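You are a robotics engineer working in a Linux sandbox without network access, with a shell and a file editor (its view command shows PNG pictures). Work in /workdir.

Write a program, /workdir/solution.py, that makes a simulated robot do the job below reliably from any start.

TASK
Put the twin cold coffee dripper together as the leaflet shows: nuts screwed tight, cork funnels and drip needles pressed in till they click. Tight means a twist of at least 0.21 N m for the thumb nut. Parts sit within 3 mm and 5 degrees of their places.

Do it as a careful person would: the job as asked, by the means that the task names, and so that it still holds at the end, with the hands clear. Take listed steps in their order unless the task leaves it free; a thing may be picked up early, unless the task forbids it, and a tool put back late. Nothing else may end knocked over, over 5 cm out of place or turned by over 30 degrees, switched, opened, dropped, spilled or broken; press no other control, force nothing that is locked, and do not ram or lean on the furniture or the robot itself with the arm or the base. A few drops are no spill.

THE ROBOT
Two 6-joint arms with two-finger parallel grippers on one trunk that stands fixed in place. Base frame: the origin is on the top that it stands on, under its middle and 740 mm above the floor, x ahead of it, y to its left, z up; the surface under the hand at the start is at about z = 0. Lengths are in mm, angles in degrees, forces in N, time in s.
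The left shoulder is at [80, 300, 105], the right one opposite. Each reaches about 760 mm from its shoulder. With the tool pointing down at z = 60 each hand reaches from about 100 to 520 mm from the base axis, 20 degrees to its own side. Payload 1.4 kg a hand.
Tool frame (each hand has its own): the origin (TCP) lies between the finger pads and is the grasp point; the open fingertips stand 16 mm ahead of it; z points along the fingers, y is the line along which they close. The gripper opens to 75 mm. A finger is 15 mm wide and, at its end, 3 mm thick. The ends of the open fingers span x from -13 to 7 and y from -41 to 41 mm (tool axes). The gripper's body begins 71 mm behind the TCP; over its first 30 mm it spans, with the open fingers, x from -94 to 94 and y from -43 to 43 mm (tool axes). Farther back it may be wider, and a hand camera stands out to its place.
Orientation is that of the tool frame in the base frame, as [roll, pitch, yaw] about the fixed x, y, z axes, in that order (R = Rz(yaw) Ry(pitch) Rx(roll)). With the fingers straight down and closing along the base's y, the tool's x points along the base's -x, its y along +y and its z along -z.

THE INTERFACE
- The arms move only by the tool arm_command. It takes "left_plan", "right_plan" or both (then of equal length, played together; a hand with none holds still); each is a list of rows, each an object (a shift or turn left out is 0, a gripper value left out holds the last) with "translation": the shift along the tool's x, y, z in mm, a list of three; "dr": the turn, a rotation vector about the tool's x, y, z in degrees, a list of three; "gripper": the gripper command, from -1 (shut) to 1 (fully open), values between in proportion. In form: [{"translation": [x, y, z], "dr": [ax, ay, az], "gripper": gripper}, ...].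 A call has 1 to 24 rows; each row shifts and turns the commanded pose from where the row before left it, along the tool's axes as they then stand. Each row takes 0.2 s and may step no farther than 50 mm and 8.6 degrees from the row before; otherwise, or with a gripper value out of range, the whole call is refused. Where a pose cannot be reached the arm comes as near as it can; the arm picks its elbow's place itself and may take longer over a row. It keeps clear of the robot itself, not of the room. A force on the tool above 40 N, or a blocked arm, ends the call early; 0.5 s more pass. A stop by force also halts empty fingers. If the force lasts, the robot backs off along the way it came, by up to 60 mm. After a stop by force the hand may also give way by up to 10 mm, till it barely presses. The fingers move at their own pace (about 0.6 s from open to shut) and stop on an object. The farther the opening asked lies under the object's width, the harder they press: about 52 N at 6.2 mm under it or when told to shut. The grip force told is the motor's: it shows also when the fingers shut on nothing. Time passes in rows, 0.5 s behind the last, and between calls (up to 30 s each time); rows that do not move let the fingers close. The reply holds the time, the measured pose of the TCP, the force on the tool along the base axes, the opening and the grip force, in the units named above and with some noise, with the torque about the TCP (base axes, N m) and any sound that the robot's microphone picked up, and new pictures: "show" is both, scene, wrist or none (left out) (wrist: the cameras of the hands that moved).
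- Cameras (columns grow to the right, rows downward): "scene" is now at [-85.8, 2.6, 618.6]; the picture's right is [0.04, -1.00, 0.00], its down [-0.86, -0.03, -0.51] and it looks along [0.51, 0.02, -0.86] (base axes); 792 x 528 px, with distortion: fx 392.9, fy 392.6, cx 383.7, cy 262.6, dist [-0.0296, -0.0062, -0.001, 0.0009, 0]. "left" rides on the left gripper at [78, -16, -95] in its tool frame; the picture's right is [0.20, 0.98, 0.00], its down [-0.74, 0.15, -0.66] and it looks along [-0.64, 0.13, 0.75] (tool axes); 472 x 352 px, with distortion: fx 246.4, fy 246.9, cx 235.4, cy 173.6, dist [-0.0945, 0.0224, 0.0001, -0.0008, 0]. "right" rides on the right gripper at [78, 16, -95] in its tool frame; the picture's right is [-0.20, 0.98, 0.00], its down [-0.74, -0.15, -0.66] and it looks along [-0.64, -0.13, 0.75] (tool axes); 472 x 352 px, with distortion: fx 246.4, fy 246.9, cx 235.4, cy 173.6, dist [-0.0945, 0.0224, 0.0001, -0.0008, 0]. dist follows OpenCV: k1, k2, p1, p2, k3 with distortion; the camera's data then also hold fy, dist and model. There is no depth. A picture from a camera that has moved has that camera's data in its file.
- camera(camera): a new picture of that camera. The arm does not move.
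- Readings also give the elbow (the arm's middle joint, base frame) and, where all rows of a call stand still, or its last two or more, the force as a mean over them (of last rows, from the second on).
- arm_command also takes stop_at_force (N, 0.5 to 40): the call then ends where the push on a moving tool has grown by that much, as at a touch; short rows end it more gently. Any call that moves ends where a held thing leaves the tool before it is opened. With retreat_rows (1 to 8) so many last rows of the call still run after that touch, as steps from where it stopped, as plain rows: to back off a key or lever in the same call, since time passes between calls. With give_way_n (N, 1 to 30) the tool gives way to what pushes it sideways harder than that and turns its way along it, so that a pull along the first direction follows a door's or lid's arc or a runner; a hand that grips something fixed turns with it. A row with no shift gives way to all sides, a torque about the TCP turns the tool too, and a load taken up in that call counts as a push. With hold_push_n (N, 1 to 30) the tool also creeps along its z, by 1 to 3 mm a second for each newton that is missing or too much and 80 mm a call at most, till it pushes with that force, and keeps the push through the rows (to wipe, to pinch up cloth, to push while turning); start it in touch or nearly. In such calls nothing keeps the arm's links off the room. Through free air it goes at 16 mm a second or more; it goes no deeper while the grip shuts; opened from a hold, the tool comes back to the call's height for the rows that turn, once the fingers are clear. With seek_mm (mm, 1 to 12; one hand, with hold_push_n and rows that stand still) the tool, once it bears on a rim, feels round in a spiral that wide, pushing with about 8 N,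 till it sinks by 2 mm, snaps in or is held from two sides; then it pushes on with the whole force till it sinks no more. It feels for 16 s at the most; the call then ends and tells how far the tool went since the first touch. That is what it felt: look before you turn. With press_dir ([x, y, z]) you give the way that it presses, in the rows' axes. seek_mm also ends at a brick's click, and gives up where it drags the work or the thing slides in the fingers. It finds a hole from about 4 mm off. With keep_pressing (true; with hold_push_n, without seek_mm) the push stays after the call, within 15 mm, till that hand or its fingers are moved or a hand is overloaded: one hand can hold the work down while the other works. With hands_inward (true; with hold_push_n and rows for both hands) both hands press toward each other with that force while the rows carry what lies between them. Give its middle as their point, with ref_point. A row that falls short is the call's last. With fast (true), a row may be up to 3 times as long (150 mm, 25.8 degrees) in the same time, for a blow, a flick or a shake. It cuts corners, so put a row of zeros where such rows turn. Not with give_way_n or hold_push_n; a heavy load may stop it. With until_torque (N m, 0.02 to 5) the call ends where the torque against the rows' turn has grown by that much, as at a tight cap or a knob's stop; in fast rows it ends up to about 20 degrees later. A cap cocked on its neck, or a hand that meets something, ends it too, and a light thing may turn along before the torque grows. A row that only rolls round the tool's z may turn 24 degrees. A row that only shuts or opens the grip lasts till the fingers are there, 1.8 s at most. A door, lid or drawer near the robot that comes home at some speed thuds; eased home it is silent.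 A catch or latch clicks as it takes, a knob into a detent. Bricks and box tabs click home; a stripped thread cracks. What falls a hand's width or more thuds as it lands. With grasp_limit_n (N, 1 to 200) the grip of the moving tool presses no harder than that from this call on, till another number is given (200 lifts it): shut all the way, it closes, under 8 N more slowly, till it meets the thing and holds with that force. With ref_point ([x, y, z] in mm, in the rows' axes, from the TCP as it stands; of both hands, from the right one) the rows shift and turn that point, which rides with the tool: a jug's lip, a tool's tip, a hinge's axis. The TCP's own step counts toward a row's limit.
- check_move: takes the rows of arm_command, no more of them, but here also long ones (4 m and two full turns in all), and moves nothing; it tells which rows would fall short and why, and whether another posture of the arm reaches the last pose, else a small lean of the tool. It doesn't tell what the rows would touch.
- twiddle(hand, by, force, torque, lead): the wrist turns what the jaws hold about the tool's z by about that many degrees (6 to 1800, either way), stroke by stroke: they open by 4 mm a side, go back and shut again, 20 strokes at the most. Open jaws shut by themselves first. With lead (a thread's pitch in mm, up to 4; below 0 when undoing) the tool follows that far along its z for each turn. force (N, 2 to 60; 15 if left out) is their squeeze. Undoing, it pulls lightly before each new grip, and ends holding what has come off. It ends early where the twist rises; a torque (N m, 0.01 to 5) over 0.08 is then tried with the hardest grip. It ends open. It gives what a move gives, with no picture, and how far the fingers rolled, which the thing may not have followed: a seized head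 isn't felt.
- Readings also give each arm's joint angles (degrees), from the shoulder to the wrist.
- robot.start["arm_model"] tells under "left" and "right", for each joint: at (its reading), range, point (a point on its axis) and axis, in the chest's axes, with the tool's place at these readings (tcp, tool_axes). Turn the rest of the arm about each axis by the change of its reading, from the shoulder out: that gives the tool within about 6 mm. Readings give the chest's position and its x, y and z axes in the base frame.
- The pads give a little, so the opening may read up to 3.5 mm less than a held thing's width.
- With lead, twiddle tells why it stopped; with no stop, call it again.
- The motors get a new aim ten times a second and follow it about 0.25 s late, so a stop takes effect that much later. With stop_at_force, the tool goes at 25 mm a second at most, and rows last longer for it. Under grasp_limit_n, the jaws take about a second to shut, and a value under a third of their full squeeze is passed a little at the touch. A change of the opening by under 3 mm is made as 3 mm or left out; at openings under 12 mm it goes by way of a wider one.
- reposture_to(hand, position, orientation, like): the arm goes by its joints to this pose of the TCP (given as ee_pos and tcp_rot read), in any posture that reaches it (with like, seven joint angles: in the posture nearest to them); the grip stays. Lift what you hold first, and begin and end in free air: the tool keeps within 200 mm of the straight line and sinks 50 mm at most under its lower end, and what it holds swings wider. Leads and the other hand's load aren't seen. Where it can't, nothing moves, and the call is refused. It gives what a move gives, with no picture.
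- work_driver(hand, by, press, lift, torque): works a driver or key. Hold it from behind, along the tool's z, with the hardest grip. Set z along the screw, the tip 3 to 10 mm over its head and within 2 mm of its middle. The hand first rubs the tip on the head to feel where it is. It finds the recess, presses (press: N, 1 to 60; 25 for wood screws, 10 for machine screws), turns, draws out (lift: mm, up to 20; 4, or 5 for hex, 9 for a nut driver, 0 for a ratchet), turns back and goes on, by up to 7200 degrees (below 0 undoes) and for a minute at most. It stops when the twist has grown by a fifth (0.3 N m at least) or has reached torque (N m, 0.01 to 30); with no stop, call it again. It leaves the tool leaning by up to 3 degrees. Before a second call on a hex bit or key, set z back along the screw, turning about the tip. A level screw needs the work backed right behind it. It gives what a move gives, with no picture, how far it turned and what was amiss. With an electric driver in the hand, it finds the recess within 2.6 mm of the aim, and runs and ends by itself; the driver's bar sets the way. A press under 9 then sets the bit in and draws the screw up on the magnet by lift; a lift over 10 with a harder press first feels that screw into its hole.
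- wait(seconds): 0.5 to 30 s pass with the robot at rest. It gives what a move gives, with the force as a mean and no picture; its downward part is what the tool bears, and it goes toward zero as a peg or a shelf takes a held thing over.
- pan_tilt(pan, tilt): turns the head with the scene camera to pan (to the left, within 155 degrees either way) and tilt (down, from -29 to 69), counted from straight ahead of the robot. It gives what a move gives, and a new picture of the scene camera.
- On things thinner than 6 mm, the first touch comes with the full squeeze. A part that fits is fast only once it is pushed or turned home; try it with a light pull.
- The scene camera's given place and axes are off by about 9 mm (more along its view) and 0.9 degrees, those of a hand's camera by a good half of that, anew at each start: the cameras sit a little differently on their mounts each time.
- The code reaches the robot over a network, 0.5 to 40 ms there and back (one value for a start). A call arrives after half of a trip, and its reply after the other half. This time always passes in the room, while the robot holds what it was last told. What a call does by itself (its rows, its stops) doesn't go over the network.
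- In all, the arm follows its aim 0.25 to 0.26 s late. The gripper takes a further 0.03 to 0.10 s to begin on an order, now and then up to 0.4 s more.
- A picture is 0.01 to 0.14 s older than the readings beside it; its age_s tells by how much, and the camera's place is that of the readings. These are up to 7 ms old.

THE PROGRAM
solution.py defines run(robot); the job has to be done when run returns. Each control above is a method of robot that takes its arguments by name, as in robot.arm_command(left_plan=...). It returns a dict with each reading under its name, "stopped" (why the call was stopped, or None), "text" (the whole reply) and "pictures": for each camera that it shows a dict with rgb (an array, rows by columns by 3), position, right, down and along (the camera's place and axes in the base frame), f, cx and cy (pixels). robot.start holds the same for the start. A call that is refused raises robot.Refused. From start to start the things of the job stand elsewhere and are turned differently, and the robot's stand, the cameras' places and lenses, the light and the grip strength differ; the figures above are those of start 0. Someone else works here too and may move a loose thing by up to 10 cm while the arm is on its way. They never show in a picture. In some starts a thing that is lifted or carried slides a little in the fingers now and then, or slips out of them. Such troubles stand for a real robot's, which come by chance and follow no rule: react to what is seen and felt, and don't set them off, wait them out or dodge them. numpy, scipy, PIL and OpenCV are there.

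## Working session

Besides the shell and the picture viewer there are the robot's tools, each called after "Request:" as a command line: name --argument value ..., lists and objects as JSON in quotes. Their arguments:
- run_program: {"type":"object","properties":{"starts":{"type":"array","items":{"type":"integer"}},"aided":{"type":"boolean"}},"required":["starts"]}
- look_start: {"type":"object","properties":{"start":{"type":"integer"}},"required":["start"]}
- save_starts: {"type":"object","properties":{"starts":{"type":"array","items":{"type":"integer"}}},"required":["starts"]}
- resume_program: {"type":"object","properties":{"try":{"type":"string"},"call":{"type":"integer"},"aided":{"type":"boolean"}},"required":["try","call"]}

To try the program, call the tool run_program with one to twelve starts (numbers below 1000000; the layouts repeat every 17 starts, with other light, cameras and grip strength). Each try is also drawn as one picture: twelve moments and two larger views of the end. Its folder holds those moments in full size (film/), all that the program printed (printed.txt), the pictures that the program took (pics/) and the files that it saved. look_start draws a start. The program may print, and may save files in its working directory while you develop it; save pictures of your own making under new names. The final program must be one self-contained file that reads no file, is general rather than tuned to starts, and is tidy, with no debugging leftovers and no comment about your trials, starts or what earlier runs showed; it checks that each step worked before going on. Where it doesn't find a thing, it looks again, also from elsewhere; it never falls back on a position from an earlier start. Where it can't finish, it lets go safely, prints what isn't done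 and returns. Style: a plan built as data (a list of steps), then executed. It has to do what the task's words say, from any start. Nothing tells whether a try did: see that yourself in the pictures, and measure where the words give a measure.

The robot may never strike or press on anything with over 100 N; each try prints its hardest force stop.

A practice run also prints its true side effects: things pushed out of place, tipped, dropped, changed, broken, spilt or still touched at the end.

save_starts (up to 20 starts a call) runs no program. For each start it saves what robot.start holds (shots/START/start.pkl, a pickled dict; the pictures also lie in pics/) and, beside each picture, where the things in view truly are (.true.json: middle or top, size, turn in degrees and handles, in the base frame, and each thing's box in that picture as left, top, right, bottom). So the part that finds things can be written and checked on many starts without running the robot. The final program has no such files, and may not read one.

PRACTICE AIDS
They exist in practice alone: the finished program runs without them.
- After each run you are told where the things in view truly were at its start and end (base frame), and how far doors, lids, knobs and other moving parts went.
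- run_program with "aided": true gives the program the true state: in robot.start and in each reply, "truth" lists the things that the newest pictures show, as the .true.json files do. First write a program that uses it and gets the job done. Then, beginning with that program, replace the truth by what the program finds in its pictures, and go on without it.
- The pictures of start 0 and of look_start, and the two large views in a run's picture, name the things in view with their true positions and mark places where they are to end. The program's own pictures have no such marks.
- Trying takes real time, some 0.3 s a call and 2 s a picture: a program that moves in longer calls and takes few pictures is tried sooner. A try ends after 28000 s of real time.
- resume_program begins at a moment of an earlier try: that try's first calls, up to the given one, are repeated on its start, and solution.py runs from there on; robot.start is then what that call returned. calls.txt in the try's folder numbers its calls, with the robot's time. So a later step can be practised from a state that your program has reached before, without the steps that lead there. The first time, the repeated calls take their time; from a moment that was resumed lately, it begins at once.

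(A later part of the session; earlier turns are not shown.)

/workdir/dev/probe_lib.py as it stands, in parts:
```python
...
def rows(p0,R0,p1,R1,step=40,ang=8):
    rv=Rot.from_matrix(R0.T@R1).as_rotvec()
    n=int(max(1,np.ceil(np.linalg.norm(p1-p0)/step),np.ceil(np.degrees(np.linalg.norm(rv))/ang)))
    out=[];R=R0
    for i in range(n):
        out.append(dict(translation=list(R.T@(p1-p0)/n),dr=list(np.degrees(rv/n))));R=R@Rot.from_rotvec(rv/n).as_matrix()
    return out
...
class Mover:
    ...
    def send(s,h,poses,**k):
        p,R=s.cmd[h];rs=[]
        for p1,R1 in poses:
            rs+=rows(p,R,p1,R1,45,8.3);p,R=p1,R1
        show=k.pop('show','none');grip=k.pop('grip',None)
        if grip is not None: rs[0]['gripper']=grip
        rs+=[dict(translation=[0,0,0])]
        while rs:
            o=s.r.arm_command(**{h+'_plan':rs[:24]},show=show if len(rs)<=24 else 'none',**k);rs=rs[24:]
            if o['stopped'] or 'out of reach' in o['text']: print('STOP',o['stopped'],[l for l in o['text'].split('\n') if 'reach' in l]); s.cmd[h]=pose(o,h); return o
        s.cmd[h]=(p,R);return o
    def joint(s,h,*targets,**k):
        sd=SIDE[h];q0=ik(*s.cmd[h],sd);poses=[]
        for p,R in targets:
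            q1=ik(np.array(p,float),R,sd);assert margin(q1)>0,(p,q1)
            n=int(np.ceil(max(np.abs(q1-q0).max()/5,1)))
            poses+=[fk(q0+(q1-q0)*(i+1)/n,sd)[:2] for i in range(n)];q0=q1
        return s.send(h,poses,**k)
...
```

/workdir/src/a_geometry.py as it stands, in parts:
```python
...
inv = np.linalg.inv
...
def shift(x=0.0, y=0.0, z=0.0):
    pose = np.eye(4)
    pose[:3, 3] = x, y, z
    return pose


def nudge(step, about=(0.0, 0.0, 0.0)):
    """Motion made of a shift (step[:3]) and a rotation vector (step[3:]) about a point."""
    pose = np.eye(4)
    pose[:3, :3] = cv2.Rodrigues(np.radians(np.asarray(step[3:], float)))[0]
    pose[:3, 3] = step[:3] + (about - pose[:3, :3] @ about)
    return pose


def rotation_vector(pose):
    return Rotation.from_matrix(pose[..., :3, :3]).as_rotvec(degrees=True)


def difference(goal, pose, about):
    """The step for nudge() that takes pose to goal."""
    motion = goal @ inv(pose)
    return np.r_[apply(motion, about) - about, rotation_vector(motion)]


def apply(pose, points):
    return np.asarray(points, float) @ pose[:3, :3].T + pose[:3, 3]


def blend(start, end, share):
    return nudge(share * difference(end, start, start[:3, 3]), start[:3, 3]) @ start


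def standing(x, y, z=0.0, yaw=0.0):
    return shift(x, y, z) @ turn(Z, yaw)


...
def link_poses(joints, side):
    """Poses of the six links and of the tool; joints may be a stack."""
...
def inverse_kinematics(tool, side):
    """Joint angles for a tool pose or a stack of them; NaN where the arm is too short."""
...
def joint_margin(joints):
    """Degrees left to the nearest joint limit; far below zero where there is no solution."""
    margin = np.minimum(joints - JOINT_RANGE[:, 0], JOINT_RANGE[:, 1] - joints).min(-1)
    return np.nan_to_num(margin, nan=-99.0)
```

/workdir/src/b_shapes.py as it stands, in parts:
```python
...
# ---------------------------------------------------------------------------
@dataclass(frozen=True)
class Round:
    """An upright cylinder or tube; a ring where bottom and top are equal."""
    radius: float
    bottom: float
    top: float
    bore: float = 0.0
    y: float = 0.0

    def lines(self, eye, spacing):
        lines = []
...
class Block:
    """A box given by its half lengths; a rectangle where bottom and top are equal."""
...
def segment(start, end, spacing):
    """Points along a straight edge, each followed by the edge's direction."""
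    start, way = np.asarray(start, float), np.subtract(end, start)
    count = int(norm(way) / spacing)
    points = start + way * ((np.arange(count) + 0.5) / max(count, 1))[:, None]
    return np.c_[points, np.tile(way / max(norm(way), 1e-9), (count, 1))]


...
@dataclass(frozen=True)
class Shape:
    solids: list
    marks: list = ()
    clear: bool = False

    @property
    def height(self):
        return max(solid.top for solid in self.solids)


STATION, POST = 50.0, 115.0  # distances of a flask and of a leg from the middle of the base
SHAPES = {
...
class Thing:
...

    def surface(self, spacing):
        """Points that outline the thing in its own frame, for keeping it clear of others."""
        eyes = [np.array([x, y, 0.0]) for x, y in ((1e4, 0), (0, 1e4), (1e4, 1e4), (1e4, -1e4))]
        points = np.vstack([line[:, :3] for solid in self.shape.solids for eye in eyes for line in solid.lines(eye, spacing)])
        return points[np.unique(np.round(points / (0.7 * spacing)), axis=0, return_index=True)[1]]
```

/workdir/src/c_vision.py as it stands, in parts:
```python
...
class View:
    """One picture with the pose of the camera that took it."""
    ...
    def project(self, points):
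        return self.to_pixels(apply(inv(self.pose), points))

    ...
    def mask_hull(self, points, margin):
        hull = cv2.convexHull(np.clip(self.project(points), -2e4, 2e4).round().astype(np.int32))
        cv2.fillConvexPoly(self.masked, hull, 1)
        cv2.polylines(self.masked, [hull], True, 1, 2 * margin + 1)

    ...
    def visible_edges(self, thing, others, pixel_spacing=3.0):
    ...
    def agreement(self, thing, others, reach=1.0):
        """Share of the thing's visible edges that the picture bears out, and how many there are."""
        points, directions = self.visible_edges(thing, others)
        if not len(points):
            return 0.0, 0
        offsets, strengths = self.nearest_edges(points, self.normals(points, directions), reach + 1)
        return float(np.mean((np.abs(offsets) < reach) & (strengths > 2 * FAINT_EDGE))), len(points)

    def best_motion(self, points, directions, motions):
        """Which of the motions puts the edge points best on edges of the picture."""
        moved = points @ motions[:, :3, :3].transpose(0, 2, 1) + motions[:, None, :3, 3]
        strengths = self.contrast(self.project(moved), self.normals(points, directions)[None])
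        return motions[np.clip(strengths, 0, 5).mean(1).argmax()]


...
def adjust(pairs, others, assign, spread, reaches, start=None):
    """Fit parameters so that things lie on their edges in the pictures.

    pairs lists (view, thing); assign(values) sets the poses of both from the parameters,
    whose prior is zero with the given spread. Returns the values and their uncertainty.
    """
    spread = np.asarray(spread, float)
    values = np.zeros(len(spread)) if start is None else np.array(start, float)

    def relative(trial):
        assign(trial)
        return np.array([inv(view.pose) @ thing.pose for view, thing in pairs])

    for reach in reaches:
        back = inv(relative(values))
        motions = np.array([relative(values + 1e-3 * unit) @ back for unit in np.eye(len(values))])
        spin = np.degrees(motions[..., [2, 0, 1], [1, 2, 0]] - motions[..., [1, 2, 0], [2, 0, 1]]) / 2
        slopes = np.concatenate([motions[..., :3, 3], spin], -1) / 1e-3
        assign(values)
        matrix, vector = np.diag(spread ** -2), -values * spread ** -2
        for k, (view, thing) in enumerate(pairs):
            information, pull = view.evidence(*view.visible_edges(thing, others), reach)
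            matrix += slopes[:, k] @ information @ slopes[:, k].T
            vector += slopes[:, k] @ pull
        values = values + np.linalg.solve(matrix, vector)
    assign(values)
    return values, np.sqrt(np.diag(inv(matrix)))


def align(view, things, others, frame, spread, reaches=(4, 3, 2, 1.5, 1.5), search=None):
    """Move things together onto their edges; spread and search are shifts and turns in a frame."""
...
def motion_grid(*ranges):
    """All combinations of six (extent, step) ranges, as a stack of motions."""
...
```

```bash
cd /workdir/src
cat > d_arm.py <<'EOF'


# ---------------------------------------------------------------------------
# The arms
# ---------------------------------------------------------------------------
class Trouble(Exception):
    """A step did not go as planned."""


FULL_OPENING = 75.0
JOINT_FRICTION = np.array([0.2, 0.45, 0.35, 0.5, 0.4, 0.45])  # degrees by which a joint trails its aim
JOINT_LEVER = np.radians([450, 450, 400, 260, 200, 100])  # mm that the hand moves for a degree
TRAVEL_POSTURE = np.array([0.0, -30.0, 90.0, 78.0, 0.0, 0.0])

# The left hand's camera and fingers in its tool frame; the right hand is their mirror image.
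CAMERA_MOUNT = shift(77.85, -16.15, -95.2)
CAMERA_MOUNT[:3, :3] = Rotation.from_matrix([[0.2028, -0.7388, -0.6426], [0.9792, 0.1535, 0.1326], [0, -0.6561, 0.7546]]).as_matrix()
FINGER_HULL = np.array([[5.5, 0, 16.5], [5.5, 3, 16.5], [5.7, 7.7, -12], [6, 25, -52], [6, 25, -74], [-60, 25, -64],
                        [-60, 3, -46], [-8.5, 3, 12.5], [-8.5, 0, 12.5], [-60, 0, -46], [-60, 0, -64], [6, 0, -64]])
FINGER_OUTLINES = {
    -1: [[(5.4, -2.8, 16.15), (5.7, -7.65, -11.8), (5.85, -25.2, -54.2), (6.1, -25, -62.1), (-59.7, -24.8, -62.4)],
         [(5.4, -2.8, 16.15), (3.8, -0.3, 17.5), (-9.3, 0.3, 10.6), (-60, -3.1, -46.2)]],
    1: [[(4.5, 0.3, 15.85), (5.2, 3, 16.2), (5.5, 7.7, -11.5), (4.9, 23.8, -48.5), (3.5, 25.4, -73.85)],
        [(4.5, 0.3, 15.85), (-6.7, -0.4, 13.7), (-52.1, 2, -37.55)],
        [(6.7, -34.7, -64.4), (7.15, -22.8, -64.4)], [(-2.2, -35.5, -64.3), (-20, -35.3, -63.9)]],
}
LINK_BALLS = {
    1: [(0, 0, z, 46) for z in (60, 110, 160, 210, 264)],
    2: [(-40, 0, 40, 44)] + [(-60, 0, z, 36) for z in (85, 125, 165, 205)],
    3: [(0, 0, 0, 42), (0, 0, 40, 42)],
    5: [(0, 0, 0, 42), (0, 0, 40, 40)],
}
HAND_BALLS = [(x, y, -82, 21) for x in (-76, -44, -12) for y in (-26, 0, 26)]


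def polyline(corners, spacing):
    return np.vstack([segment(a, b, spacing) for a, b in zip(corners, corners[1:])])


@dataclass(eq=False)
class Fingers:
    """The outline of a hand's own fingers, as a thing that edges can be fitted to."""
    lines: np.ndarray
    pose: np.ndarray
    foot = np.zeros(3)

    def edges(self, eye, spacing):
        return self.lines[:, :3], self.lines[:, 3:]


class Arm:
    """One arm: where its hand truly is, given what the motors read, and how to move it."""

    # Joint offsets (degrees), then shift (mm) and tilt (degrees) of the arm's foot.
    ERROR_SPREAD = np.array([0.5, 0.5, 0.5, 4, 4, 4, 8, 8, 4, 0.5, 0.5, 0.3])

    def __init__(self, robot, name):
        self.robot, self.name, self.side = robot, name, SIDES[name]
        self.mirror = np.diag([1.0, self.side, 1.0, 1.0])
        self.mount = self.mirror @ CAMERA_MOUNT @ np.diag([self.side, 1.0, 1.0, 1.0])
        self.errors = np.zeros(len(self.ERROR_SPREAD))
        self.load = None
        self.grip = None  # pose of the load in the tool frame
        self.read(robot.start)
        self.aim = self.joints

    # -- where the hand is --------------------------------------------------

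    def read(self, reply):
        tool = shift(*reply[f"{self.name}_ee_pos"])
        tool[:3, :3] = Rotation.from_euler("xyz", reply[f"{self.name}_tcp_rot"], degrees=True).as_matrix()
        self.joints = inverse_kinematics(tool, self.side)
        self.opening = reply[f"{self.name}_grip_width"]
        self.reply = reply
        if self.load:
            self.load.pose = self.tool() @ self.grip
        return reply

    def footing(self):
        return nudge(self.errors[6:], np.array([LINKS[0][0, 3], self.side * ARM_SPACING, 0]))

    def links(self, joints):
        footing = self.footing()
        return [footing @ pose for pose in link_poses(joints + self.errors[:6], self.side)]

    def tool(self, joints=None):
        return self.links(self.joints if joints is None else joints)[-1]

    def joints_for(self, tool):
        return inverse_kinematics(inv(self.footing()) @ tool, self.side) - self.errors[:6]

    def jacobian(self, joints, point):
        """Shift of a point (mm) and turn (degrees) of the hand for a degree of each joint."""
        links = self.links(joints)
        axes = np.array([link[:3, axis] for link, axis in zip(links, JOINT_AXES)])
        levers = point - np.array([link[:3, 3] for link in links[:6]])
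        return np.c_[np.radians(np.cross(axes, levers)), axes].T

    def finger_points(self, corners, sign, opening):
        return (np.asarray(corners, float) + [0, sign * opening / 2, 0]) * [1, self.side, 1]

    def hand_balls(self, opening):
        """Balls (x, y, z, radius) in the tool frame that cover the gripper and its camera."""
        outline = np.vstack([FINGER_HULL, polyline([*FINGER_HULL, FINGER_HULL[0]], 7)[:, :3]])
        fingers = np.vstack([self.finger_points(outline * [1, sign, 1], sign, opening) for sign in (1, -1)])
        stalk = np.linspace(self.mount[:3, 3], [0, 0, -110], 5)
        return np.vstack([np.c_[fingers, np.zeros(len(fingers))], HAND_BALLS, np.c_[stalk, [16, 9, 9, 9, 9]]])

    # -- pictures -------------------------------------------------------------

    def view(self, reply=None):
        """The hand camera's picture, from the given reply or newly taken, with the fingers masked."""
        reply = reply or self.robot.camera(camera=self.name)
        view = View(reply["pictures"][self.name])
        view.pose = self.mount
        for sign in (1, -1):
            view.mask_hull(self.finger_points(FINGER_HULL * [1, sign, 1], sign, self.opening), 2)
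        view.mask_hull(np.array([(x, y, z) for x in (-94, 7) for y in (-43, 43) for z in (-62, -72)], float), 3)
        view.joints = self.joints
        view.pose = self.tool() @ self.mount
        return view

    def find_camera_mount(self, view):
        """Fit the camera's place on the hand to the outline of the open fingers."""
        lines = np.vstack([polyline(self.finger_points(corners, sign, self.opening), 2.0)
                           for sign, outlines in FINGER_OUTLINES.items() for corners in outlines])
        fingers, nominal = Fingers(lines, np.eye(4)), self.mount
        view.pose, view.masked = nominal, np.zeros_like(view.masked)
        align(view, [fingers], [], nominal, [4, 4, 4, 0.6, 0.6, 0.6], (4, 3, 3, 2, 2, 1.5, 1.5), motion_grid((10, 1), (10, 1), (10, 2), 0, 0, 0))
        self.mount = inv(fingers.pose) @ nominal

    # -- moving ---------------------------------------------------------------

    def follow(self, waypoints, opening=None, rest=1, pace=1.0, **options):
        """Send the joints' aim through the waypoints. Returns the last reply."""
        aims = [self.aim]
        for waypoint in waypoints:
            start, count = aims[-1], 1
            while not fits_rows(link_poses(np.linspace(start, waypoint, count + 1), self.side)[-1], pace):
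                count += 1 + count // 8
            aims += list(np.linspace(start, waypoint, count + 1)[1:])
        aims += [aims[-1]] * max(rest, 2 - len(aims))
        poses = link_poses(np.array(aims), self.side)[-1]
        steps = inv(poses[:-1]) @ poses[1:]
        rows = [{"translation": step[:3, 3].tolist(), "dr": spin.tolist()} for step, spin in zip(steps, rotation_vector(steps))]
        if opening is not None:
            rows[0]["gripper"] = float(np.clip(2 * opening / FULL_OPENING - 1, -1, 1))
        show = options.pop("show", "none")
        for first in range(0, len(rows), 24):
            last = min(first + 24, len(rows))
            reply = self.read(self.robot.arm_command(**{f"{self.name}_plan": rows[first:last]}, show=show if last == len(rows) else "none", **options))
            self.aim = aims[last]
            if reply["stopped"] or "out of reach" in reply["text"]:
                self.aim = self.joints
                raise Trouble(f"the {self.name} arm was stopped: {reply['stopped'] or 'out of reach'}")
        return reply

    def resync(self, joints=None):
        """Give the arm an absolute aim, which rows alone cannot."""
        joints = self.joints if joints is None else joints
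        pose = link_poses(joints, self.side)[-1]
        angles = Rotation.from_matrix(pose[:3, :3]).as_euler("xyz", degrees=True)
        self.read(self.robot.reposture_to(hand=self.name, position=pose[:3, 3].tolist(), orientation=angles.tolist()))
        self.aim = joints

    def line(self, start, end, spacing=8.0):
        """Joint angles along a straight move of the tool."""
        step = difference(end, start, start[:3, 3])
        count = int(np.ceil(max(norm(step[:3]) / spacing, norm(step[3:]) / 4, 1)))
        return self.joints_for(np.array([blend(start, end, (k + 1) / count) for k in range(count)]))


def fits_rows(poses, pace):
    steps = inv(poses[:-1]) @ poses[1:]
    return norm(steps[:, :3, 3], axis=1).max() <= 45 * pace and norm(rotation_vector(steps), axis=1).max() <= 8 * pace


# ---------------------------------------------------------------------------
# Keeping clear of things
# ---------------------------------------------------------------------------
ROBOT_BODY = [Thing("mast", standing(-40, 0), Shape([Round(40, 0, 700)]), False)] + [
    Thing("arm foot", standing(60, side * ARM_SPACING), Shape([Round(50, 0, 140), Block(38, 102, 0, 8)]), False) for side in (1, -1)]


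def gaps(points, radii, obstacles):
    """For each of a stack of point sets, the smallest gap to the obstacles, up to 60 mm."""
    gap = np.full(len(points), 60.0)
    for thing in obstacles:
        near = np.abs(points - thing.foot).max(-1) < thing.shape.extent + 60 + radii
        if near.any():
            distance = np.full(near.shape, np.inf)
            distance[near] = thing.distance(points[near])
            gap = np.minimum(gap, (distance - radii).min(1))
    return gap


class Clearance:
    """Tells how far an arm in given postures, with what it carries, stays from everything else."""

    def __init__(self, arm, obstacles, opening, load=None, grip=None, mates=()):
        self.arm = arm
        self.obstacles = [thing for thing in obstacles if thing is not load]
        self.hand = arm.hand_balls(opening)
        self.cargo = apply(grip, load.shape.surface) if load else np.zeros((0, 3))
        self.mates = mates

    def __call__(self, joints):
        joints = np.atleast_2d(joints)
        usable = joint_margin(joints) > 0
        links = self.arm.links(np.where(usable[:, None], joints, TRAVEL_POSTURE))

        def carried(link, points):
            return points[:, :3] @ links[link][:, :3, :3].transpose(0, 2, 1) + links[link][:, None, :3, 3]

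        balls = {link: np.array(found, float) for link, found in LINK_BALLS.items()}
        limbs = np.concatenate([carried(link, found) for link, found in balls.items()], 1)
        limb_radii = np.concatenate([found[:, 3] for found in balls.values()])
        hand, radii = carried(6, self.hand), self.hand[:, 3]
        gap = np.minimum(gaps(hand, radii, self.obstacles + ROBOT_BODY), (hand[..., 2] - radii).min(1))
        upper = len(balls[1])
        gap = np.minimum(gap, gaps(limbs[:, :upper], limb_radii[:upper], self.obstacles + ROBOT_BODY[:1]))
        gap = np.minimum(gap, gaps(limbs[:, upper:], limb_radii[upper:], self.obstacles + ROBOT_BODY))
        gap = np.minimum(gap, (limbs[..., 2] - limb_radii).min(1))
        if len(self.cargo):
            cargo = carried(6, self.cargo)
            gap = np.minimum(gap, gaps(cargo, 0.0, [thing for thing in self.obstacles if thing not in self.mates] + ROBOT_BODY))
            if not self.mates:
                gap = np.minimum(gap, cargo[..., 2].min(1))
            hand, radii = np.concatenate([hand, cargo], 1), np.r_[radii, np.zeros(len(self.cargo))]
        to_upper_arm = norm(hand[:, :, None] - limbs[:, None, :upper], axis=-1).min(-1) - radii - limb_radii[0]
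        return np.where(usable, np.minimum(gap, to_upper_arm.min(1)), -99.0)


def travel(a, b):
    return norm((np.asarray(a) - b) * JOINT_LEVER, axis=-1)


def find_route(start, goal, clearance, room=28.0):
    """Waypoints from one posture to another that keep room around the arm, less near both ends."""
    start_gap, goal_gap = clearance(np.array([start, goal])) - 1.5

    def free(a, b):
        path = np.linspace(a, b, int(travel(a, b) / 14) + 2)
        needed = np.minimum(room, np.minimum(start_gap + 0.12 * travel(path, start), goal_gap + 0.12 * travel(path, goal)))
        return all((clearance(path[k::3]) >= needed[k::3]).all() for k in range(min(3, len(path))))

    if free(start, goal):
        return [goal]
    random = np.random.default_rng(0)
    raised = [np.r_[end[0], TRAVEL_POSTURE[1:]] for end in (start, goal)]
    vias = [end + share * (high - end) for share in (0.25, 0.5, 1.0) for end, high in zip((start, goal), raised)]
    vias[4:4] = [(start + goal) / 2 + share * ((raised[0] + raised[1]) - (start + goal)) / 2 for share in (0.3, 0.6)]
    trees = [[[start]], [[goal]]]
    for attempt in range(250):
        if attempt < len(vias):
            via = vias[attempt]
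        else:
            ends = random.permutation([start, goal, *raised])
            via = ends[0] + random.uniform(0, 0.7) * (ends[1] - ends[0]) + random.normal(0, [12, 10, 10, 12, 10, 15])
        if clearance(via)[0] < min(room, start_gap + 0.12 * travel(via, start), goal_gap + 0.12 * travel(via, goal)):
            continue
        branches = []
        for tree in trees:
            nearest = sorted(tree, key=lambda branch: travel(branch[-1], via) + 40 * len(branch))[:3]
            branch = next((branch for branch in nearest if free(branch[-1], via)), None)
            if branch:
                tree.append(branch + [via])
                branches.append(branch)
        if len(branches) == 2:
            return (branches[0] + [via] + branches[1][::-1])[1:]
    if room > 10:
        return find_route(start, goal, clearance, room / 2)
    raise Trouble("no free way for the arm")
EOF
python3 - <<'EOF'
import re
s=open('b_shapes.py').read()
s=s.replace('''@dataclass(frozen=True)
class Shape:
    solids: list
    marks: list = ()
    clear: bool = False

    @property
    def height(self):
        return max(solid.top for solid in self.solids)
''','''class Shape:
    """Solids, and marks that only show as edges; surface points outline it for keeping clear."""

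    def __init__(self, solids, marks=(), clear=False):
        self.solids, self.marks, self.clear = solids, marks, clear
        self.height = max(solid.top for solid in solids)
        eyes = [np.array([x, y, 0.0]) for x, y in ((1e4, 0), (0, 1e4))]
        points = np.vstack([line[:, :3] for solid in solids for eye in eyes for line in solid.lines(eye, 12)])
        self.surface = points[np.unique(np.round(points / 8), axis=0, return_index=True)[1]]
        self.extent = norm(points, axis=1).max() + 12
''')
s=s[:s.index('\n    def surface(self, spacing)')]
open('b_shapes.py','w').write(s)
EOF
cd /workdir; cat > dev/lib.py <<'EOF'
import glob,pickle,sys,time,json,os
for _f in sorted(glob.glob('/workdir/src/[a-y]_*.py')): exec(compile(open(_f).read(),_f,'exec'))
np.set_printoptions(precision=2,suppress=True,linewidth=200)
NAMES={'coffee flask':'flask','cork funnel':'cork','dripper leg':'leg','dripper shelf':'shelf','thumb nut':'nut','grounds cup':'cup','mesh filter':'filter','water tank':'tank','drip needle':'needle','tank lid':'lid'}
class Fake:
    def __init__(s,start): s.start=start
def draw(view,things,others=None,S=2,col=(0,255,0),img=None):
    if img is None: img=cv2.resize(view.rgb,None,fx=S,fy=S,interpolation=cv2.INTER_CUBIC)
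    for t in things:
        P,_=view.visible_edges(t,things if others is None else others)
        for u in view.project(P): cv2.circle(img,tuple(np.round(((u+.5)*S-.5)*8).astype(int)),7,col,-1,cv2.LINE_AA,3)
    return img
def save(f,img): cv2.imwrite(f,np.ascontiguousarray(img[...,::-1]))
def grid(ims,cols):
    h=max(i.shape[0] for i in ims);w=max(i.shape[1] for i in ims);M=np.zeros((h*((len(ims)+cols-1)//cols),w*cols,3),np.uint8)
    for k,i in enumerate(ims): M[k//cols*h:k//cols*h+i.shape[0],k%cols*w:k%cols*w+i.shape[1]]=i
    return M
EOF
cat > dev/t1.py <<'EOF'
exec(open('/workdir/dev/lib.py').read())
log=pickle.load(open('/workdir/runs/004_start0/log.pkl','rb'))
rb=Fake(log[0][2]);arms={h:Arm(rb,h) for h in SIDES}
for h,a in arms.items():
    t=time.time();m0=a.mount.copy();a.find_camera_mount(a.view(rb.start));print(h,difference(a.mount,m0,m0[:3,3]),time.time()-t)
y0=-30
def T(k,x,y,z=0): return Thing(k,standing(x,y,z))
fixed=[T('base',370,y0),T('shelf',245,y0,12),T('leg rack',490,y0),T('needle rack',230,y0-215),T('leg',490,y0+50,4),T('leg',490,y0-50,4),T('needle',230,y0-187,8),T('needle',230,y0-243,8)]
loose=[T('flask',113,-52),T('flask',235,-333),T('cork',106,101),T('cork',471,-270),T('cup',339,-254),T('cup',398,277),T('filter',132,-232),T('filter',231,335),T('lid',464,172),T('lid',477,-155),T('nut',200,244),T('tank',506,275),T('tank',653,-326)]
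out={}
for h,a in arms.items():
    V=[]
    for i,(n,k,o) in enumerate(log):
        if 4<i<40 and h in o.get('pictures',{}) and i not in(13,20,21): a.read(o);V.append(a.view(o))
    # coarse on first view with many edges
    t=time.time()
    def assign(x,V=V):
        a.errors=x[:12]
        for v in V: v.pose=a.tool(v.joints)@a.mount
    v=V[0] if h=='left' else V[4]
    P,D=(np.vstack(p) for p in zip(*[v.visible_edges(t_,fixed,6) for t_ in fixed]))
    M=v.best_motion(P,D,v.pose@motion_grid(0,0,0,(8,.5),(8,.5),(6,1))@inv(v.pose));want=inv(M)@v.pose
    def res(x): assign(x,[v]);return np.r_[difference(want,v.pose,v.eye)/[8,8,8,.2,.2,.2],x/a.ERROR_SPREAD]
    x=least_squares(res,np.zeros(12)).x;print(x,time.time()-t)
    x,sd=adjust([(v,t_) for t_ in fixed],fixed+loose,assign,a.ERROR_SPREAD,(8,6,4,3,2),x);print(x,time.time()-t)
    x,sd=adjust([(v,t_) for v in V for t_ in fixed+loose],fixed+loose,assign,a.ERROR_SPREAD,(8,8,6,6,4,4,3,3,2,2,1.5),x);print(x,sd,time.time()-t)
    print([round(np.mean([v.agreement(t_,fixed+loose)[0] for t_ in fixed if v.agreement(t_,fixed+loose)[1]>10] or [0]),2) for v in V])
    out[h]=(a.errors,a.mount)
    save(f'/tmp/{h}.png',grid([draw(v,fixed+loose,S=1.5) for v in V[:10:3]],2))
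pickle.dump(out,open('/workdir/dev/cal0.pkl','wb'))
EOF
python3 dev/t1.py
```

```text
left [ 2.49  0.44 -4.64 -0.47  0.73 -0.72] 0.5194797515869141
right [ 5.1  -3.81 -5.03  0.23  0.24 -0.01] 0.34756970405578613
[-0.12 -0.2  -0.11 -4.32  1.41  2.5  -2.1   3.64  0.65 -0.22 -0.08 -0.04] 2.278926134109497
[ -0.36  -0.07  -0.07  -2.29  -1.34   0.94 -10.23  -5.42   0.46   0.02  -0.22  -0.13] 2.4324886798858643
[ -0.17   0.12  -1.3   -1.67  -1.4    1.43 -12.98  -4.66  -5.68  -0.16  -0.44  -0.06] [0.26 0.05 0.05 0.06 0.01 0.01 0.06 0.06 0.27 0.02 0.03 0.26] 8.203287363052368
[np.float64(0.62), np.float64(0.55), np.float64(0.66), np.float64(0.57), np.float64(0.75), np.float64(0.52), np.float64(0.33), np.float64(0.57), np.float64(0.0), np.float64(0.71), np.float64(0.52), np.float64(0.31)]
[-0.24  0.25  0.1   4.33  1.01  6.53  5.97  5.36 -0.89 -0.29  0.12 -0.09] 2.8860273361206055
[-0.44 -0.09 -0.15  3.71 -1.57  4.68 15.15  3.4   2.62  0.1   0.11 -0.16] 3.1165337562561035
[ 0.19  0.52  0.78  1.23  0.41  6.4   9.57 -2.34  1.26 -0.15 -0.67  0.07] [0.26 0.05 0.04 0.04 0.01 0.01 0.07 0.08 0.16 0.03 0.04 0.26] 10.024887084960938
[np.float64(0.65), np.float64(0.78), np.float64(0.62), np.float64(0.42), np.float64(0.49), np.float64(0.76), np.float64(0.83), np.float64(0.88), np.float64(0.51), np.float64(0.43)]
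```

View /tmp/left.png

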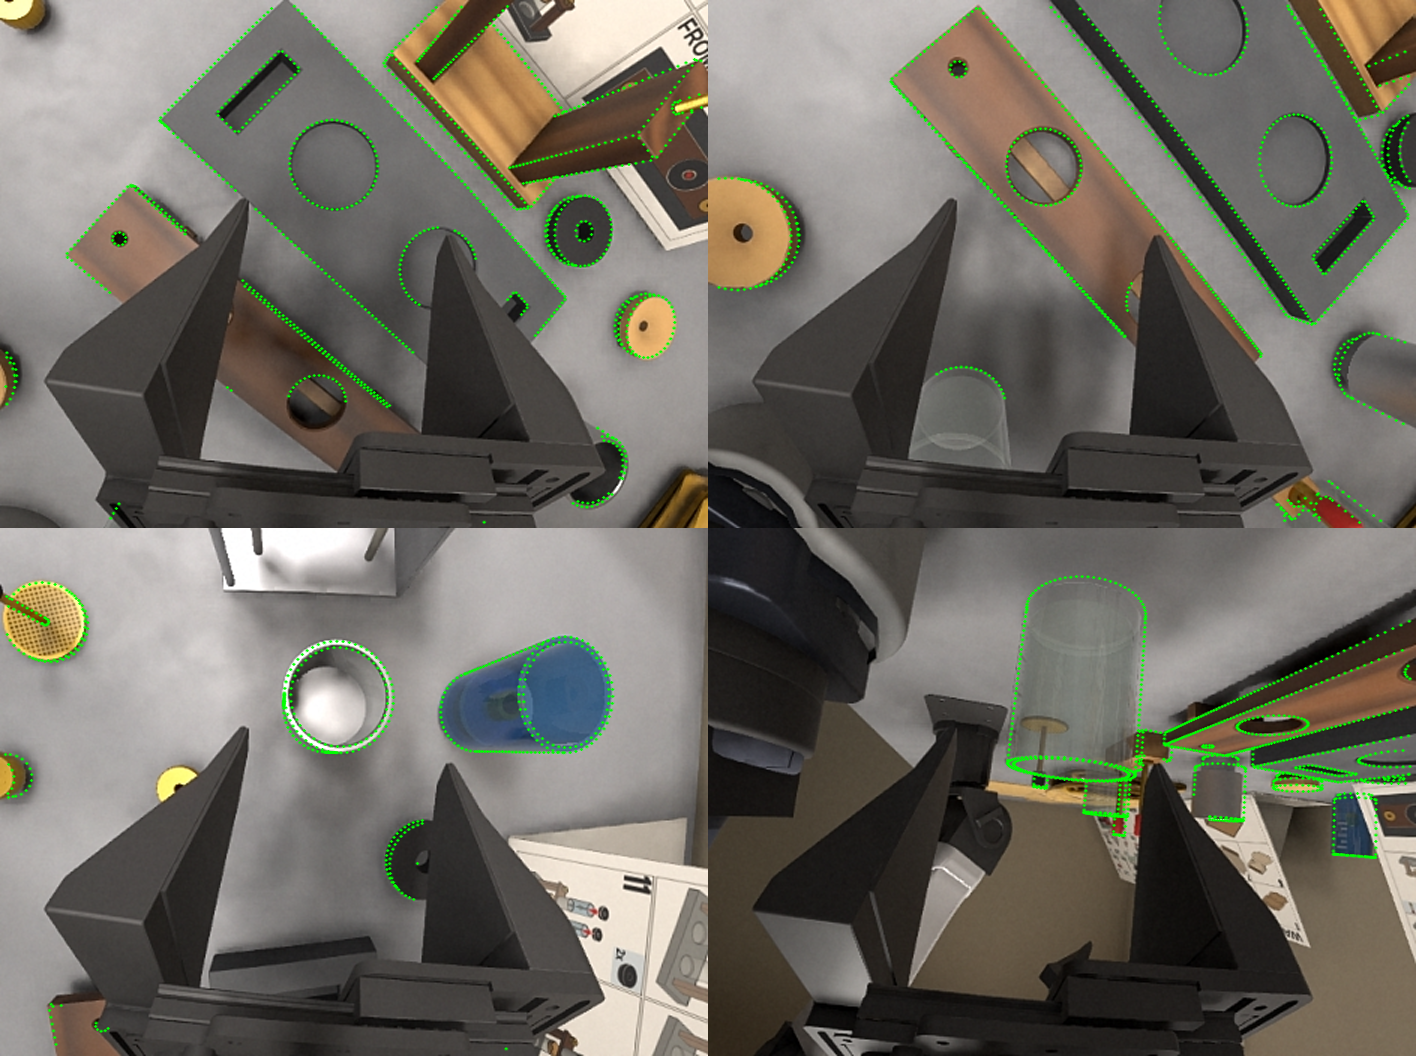

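```bash
cd /workdir; python3 - <<'EOF'
s=open('src/d_arm.py').read()
s=s.replace("for x in (-94, 7) for y in (-43, 43) for z in (-62, -72)], float), 3)","for x in (-70, 7) for y in (-60, 60) for z in (-70, -74)], float), 3)")
open('src/d_arm.py','w').write(s)
EOF
cat > dev/t2.py <<'EOF'
exec(open('/workdir/dev/lib.py').read())
import copy
log=pickle.load(open('/workdir/runs/004_start0/log.pkl','rb'))
log6=pickle.load(open('/workdir/runs/006_start0/log.pkl','rb'))
cal=pickle.load(open('/workdir/dev/cal0.pkl','rb'))
rb=Fake(log[0][2]);arms={h:Arm(rb,h) for h in SIDES}
y0=-30
def T(k,x,y,z=0): return Thing(k,standing(x,y,z))
fixed=[T('base',370,y0),T('shelf',245,y0,12),T('leg rack',490,y0),T('needle rack',230,y0-215),T('leg',490,y0+50,4),T('leg',490,y0-50,4),T('needle',230,y0-187,8),T('needle',230,y0-243,8)]
loose=[T('flask',113,-52),T('flask',235,-333),T('cork',106,101),T('cork',471,-270),T('cup',339,-254),T('cup',398,277),T('filter',132,-232),T('filter',231,335),T('lid',464,172),T('lid',477,-155),T('nut',200,244),T('tank',506,275),T('tank',653,-326)]
def tau(a,q):
    L=link_poses(q,a.side);ms=[(1,[0,0,132],1.4),(2,[-55,0,120],1.0),(3,[0,0,50],.45),(5,[0,0,50],1.0)]
    t=np.zeros(6)
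    for k,c,m in ms:
        p=apply(L[k],c)
        for j in range(k+1): t[j]+=np.cross(p-L[j][:3,3],[0,0,-9.81*m])@L[j][:3,JOINT_AXES[j]]/1000
    return t
out={}
for h,a in arms.items():
    m0=a.mount.copy();a.errors,a.mount=cal[h];V=[]
    for i,(n,k,o) in enumerate(log):
        if 4<i<40 and h in o.get('pictures',{}) and i not in(13,20,21): a.read(o);V.append(a.view(o))
    F=[]
    for n,k,o in log6[1:]:
        if h in o.get('pictures',{}) and o[h+'_grip_width']>20 and len(F)<4:
            a.read(o);v=a.view(o);v.masked[:]=0
            ol={s:(l if a.opening>55 else l[:2]) for s,l in FINGER_OUTLINES.items()}
            F.append((v,Fingers(np.vstack([polyline(a.finger_points(c,s,a.opening),2.) for s,l in ol.items() for c in l]),np.eye(4))));print(a.opening,end=' ')
    x0=np.r_[a.errors,difference(a.mount,m0,m0[:3,3]),np.zeros(4)]
    for flex in (1e-3,.3):
      for nf in (1,4):
        for v in V: v.tau=tau(a,v.joints)
        def assign(x):
            a.errors=x[:12];a.mount=nudge(x[12:18],m0[:3,3])@m0
            for v in V: v.pose=a.tool(v.joints+np.r_[0,x[18:22],0]*v.tau)@a.mount
            for v,f in F: v.pose=a.mount
        x,sd=adjust([(v,t_) for v in V for t_ in fixed+loose]+F[:nf],fixed+loose,assign,np.r_[a.ERROR_SPREAD,4,4,4,.4,.4,.4,flex*np.array([.3,.3,2,2])],(4,4,3,3,2,2,1.5,1.5),x0);print(h,flex,nf,x)
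        print('  ',np.array([round(np.mean([v.agreement(t_,fixed+loose)[0] for t_ in fixed if v.agreement(t_,fixed+loose)[1]>10] or [0]),2) for v in V]))
        if flex<.01: out[h]=(a.errors,a.mount)
pickle.dump(out,open('/workdir/dev/cal0b.pkl','wb'))
EOF
python3 dev/t2.py
```

```text
75.0 60.1 44.9 30.0 left 0.001 1 [ -0.22   0.15  -1.19  -1.91  -1.89   0.75 -12.02  -4.47  -6.73  -0.05  -0.34  -0.08   3.31   0.78  -6.56  -0.22   0.39  -0.11   0.     0.     0.    -0.  ]
   [0.73 0.63 0.64 0.64 0.75 0.62 0.63 0.86 0.   0.85 0.41 0.33]
left 0.001 4 [ -0.32   0.17  -1.22  -1.75  -2.05   0.54 -12.67  -4.7   -4.39  -0.01  -0.26  -0.11   3.17   0.94  -3.46  -0.31   0.16  -0.14   0.     0.     0.     0.  ]
   [0.73 0.65 0.61 0.63 0.75 0.54 0.93 0.86 0.   0.75 0.41 0.39]
left 0.3 1 [ -0.36  -0.2    0.12  -2.16  -2.15   0.54 -11.89  -4.39  -4.    -0.19  -0.48  -0.13   3.02   1.84  -3.52   0.11   0.2    0.07   0.04  -0.19   0.86   0.55]
   [0.75 0.62 0.62 0.72 0.78 0.55 0.44 1.   0.   0.76 0.78 0.82]
left 0.3 4 [ -0.36  -0.24   0.    -2.19  -2.15   0.56 -11.96  -4.39  -4.01  -0.19  -0.48  -0.13   3.     1.94  -3.51   0.15   0.26   0.08   0.04  -0.17   0.84   0.75]
   [0.75 0.62 0.62 0.73 0.78 0.54 0.46 1.   0.   0.76 0.8  0.85]
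75.0 60.1 44.9 30.0 right 0.001 1 [ 0.29  0.84 -0.32  2.09  0.52  6.68 10.48 -3.99 -3.96 -0.17 -0.86  0.1   5.35 -2.79 -5.34  0.19  0.13 -0.17  0.    0.    0.   -0.  ]
   [0.68 0.79 0.83 0.51 0.52 0.63 0.84 0.88 0.82 0.49]
right 0.001 4 [ 0.28  0.77 -0.44  2.2   0.56  6.19  9.96 -3.91 -4.   -0.17 -0.8   0.1   4.85 -1.58 -4.66  0.24  0.2   0.32  0.    0.    0.   -0.  ]
   [0.67 0.8  0.76 0.57 0.53 0.59 0.87 0.88 0.82 0.49]
right 0.3 1 [ 0.24 -0.54 -0.34  2.08  0.55  6.24 10.34 -3.49 -3.9  -0.31 -0.88  0.08  4.01 -2.31 -3.13  0.09  0.33  0.14  0.1   0.06  0.41  0.8 ]
   [0.84 0.75 0.78 0.74 0.62 0.72 0.86 0.86 0.78 0.57]
right 0.3 4 [ 0.24 -0.56 -0.45  2.12  0.58  6.23 10.3  -3.46 -3.92 -0.29 -0.89  0.09  3.88 -2.28 -2.85  0.07  0.35  0.16  0.1   0.08  0.43  0.91]
   [0.85 0.73 0.78 0.74 0.62 0.72 0.86 0.86 0.76 0.6 ]
```

```bash
cd /workdir; python3 - <<'EOF'
s=open('src/d_arm.py').read()
s=s.replace('''    # Joint offsets (degrees), then shift (mm) and tilt (degrees) of the arm's foot.
    ERROR_SPREAD = np.array([0.5, 0.5, 0.5, 4, 4, 4, 8, 8, 4, 0.5, 0.5, 0.3])
''','''    # Joint offsets (degrees), shift (mm) and tilt (degrees) of the arm's foot, and joint flex beyond the usual.
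    ERROR_SPREAD = np.array([0.5, 0.5, 0.5, 4, 4, 4, 8, 8, 4, 0.5, 0.5, 0.3, 0.04, 0.04, 0.3, 0.3])
''')
s=s.replace("nudge(self.errors[6:], np","nudge(self.errors[6:12], np")
s=s.replace('''    def links(self, joints):
        footing = self.footing()
        return [footing @ pose for pose in link_poses(joints + self.errors[:6], self.side)]
''','''    def misreading(self, joints):
        """By how much the joints truly stand beyond their readings."""
        return self.errors[:6] + (JOINT_FLEX + np.r_[0, self.errors[12:], 0]) * weight_torques(joints)

    def links(self, joints):
        footing = self.footing()
        return [footing @ pose for pose in link_poses(joints + self.misreading(joints), self.side)]
''')
s=s.replace('''        return inverse_kinematics(inv(self.footing()) @ tool, self.side) - self.errors[:6]
''','''        joints = inverse_kinematics(inv(self.footing()) @ tool, self.side)
        return joints - self.misreading(joints - self.misreading(joints))
''')
s=s.replace('''TRAVEL_POSTURE =''','''JOINT_FLEX = np.array([0, 0.06, 0.04, 0.7, 0.7, 0])  # degrees per N m that the motors do not see
TRAVEL_POSTURE =''')
open('src/d_arm.py','w').write(s)
s=open('src/a_geometry.py').read()
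s+='''

def weight_torques(joints):
    """Rough torques (N m) that the arm's own weight puts on its joints."""
    upper, fore, hand = np.moveaxis(np.radians(np.cumsum(joints[..., 1:4], -1)), -1, 0)
    swing = np.radians(joints[..., 4])
    wrist = (0.95 + 0.49 * np.cos(swing)) * np.sin(hand)
    elbow = wrist + 4.66 * np.sin(fore) - 1.39 * np.cos(fore)
    return np.stack([0 * wrist, elbow + 8.16 * np.sin(upper), elbow, wrist, 0.49 * np.sin(swing) * np.cos(hand), 0 * wrist], -1)
'''
open('src/a_geometry.py','w').write(s)
s=open('dev/t2.py').read()
s=s.replace("x0=np.r_[a.errors,difference(a.mount,m0,m0[:3,3]),np.zeros(4)]","x0=np.r_[a.errors,np.zeros(4),difference(a.mount,m0,m0[:3,3])];a.errors=x0[:16]")
s=s.replace("a.errors,a.mount=cal[h];V=[]","a.errors,a.mount=np.r_[cal[h][0],0,0,0,0],cal[h][1];V=[]").replace("np.r_[a.errors,np.zeros(4),","np.r_[a.errors,")
s=s.replace("for flex in (1e-3,.3)","for flex in (0,)").replace("a.errors=x[:12];a.mount=nudge(x[12:18]","a.errors=x[:16];a.mount=nudge(x[16:22]").replace("v.joints+np.r_[0,x[18:22],0]*v.tau","v.joints").replace(",flex*np.array([.3,.3,2,2])]","]").replace("(4,4,3,3,2,2,1.5,1.5)","(6,5,4,4,3,3,2,2,2,1.5,1.5)")
open('dev/t2.py','w').write(s)
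EOF
python3 dev/t2.py
```

```text
75.0 60.1 44.9 30.0 left 0 1 [ -0.29   0.27  -1.43  -1.99  -1.75  -0.03 -11.73  -3.99  -3.65  -0.03  -0.57  -0.11  -0.05   0.05   0.42   0.17   3.86   2.09  -4.02  -0.36   0.37   0.59]
   [0.77 0.62 0.69 0.72 0.78 0.55 0.42 1.   0.   0.33 0.25 0.41]
left 0 4 [ -0.32  -0.06  -1.16  -2.31  -1.81   0.63 -11.6   -3.95  -3.17  -0.09  -0.59  -0.11  -0.04   0.08   0.58   0.08   2.94   1.56  -3.8   -0.07   0.44   0.04]
   [0.75 0.6  0.72 0.72 0.79 0.42 0.42 1.   0.   0.32 0.34 0.34]
75.0 60.1 44.9 30.0 right 0 1 [ 0.22 -0.47 -0.02  1.7   0.53  6.28 10.41 -3.42 -1.84 -0.33 -0.87  0.08  0.03  0.03 -0.12  0.15  3.93 -2.36 -2.93  0.11  0.32  0.1 ]
   [0.79 0.76 0.8  0.78 0.64 0.72 0.84 0.88 0.72 0.6 ]
right 0 4 [ 0.22 -0.51 -0.11  1.77  0.55  6.2  10.43 -3.39 -2.15 -0.31 -0.89  0.08  0.04  0.04 -0.11  0.24  3.88 -2.24 -2.81  0.08  0.33  0.17]
   [0.84 0.74 0.82 0.79 0.65 0.73 0.84 0.88 0.74 0.6 ]
```

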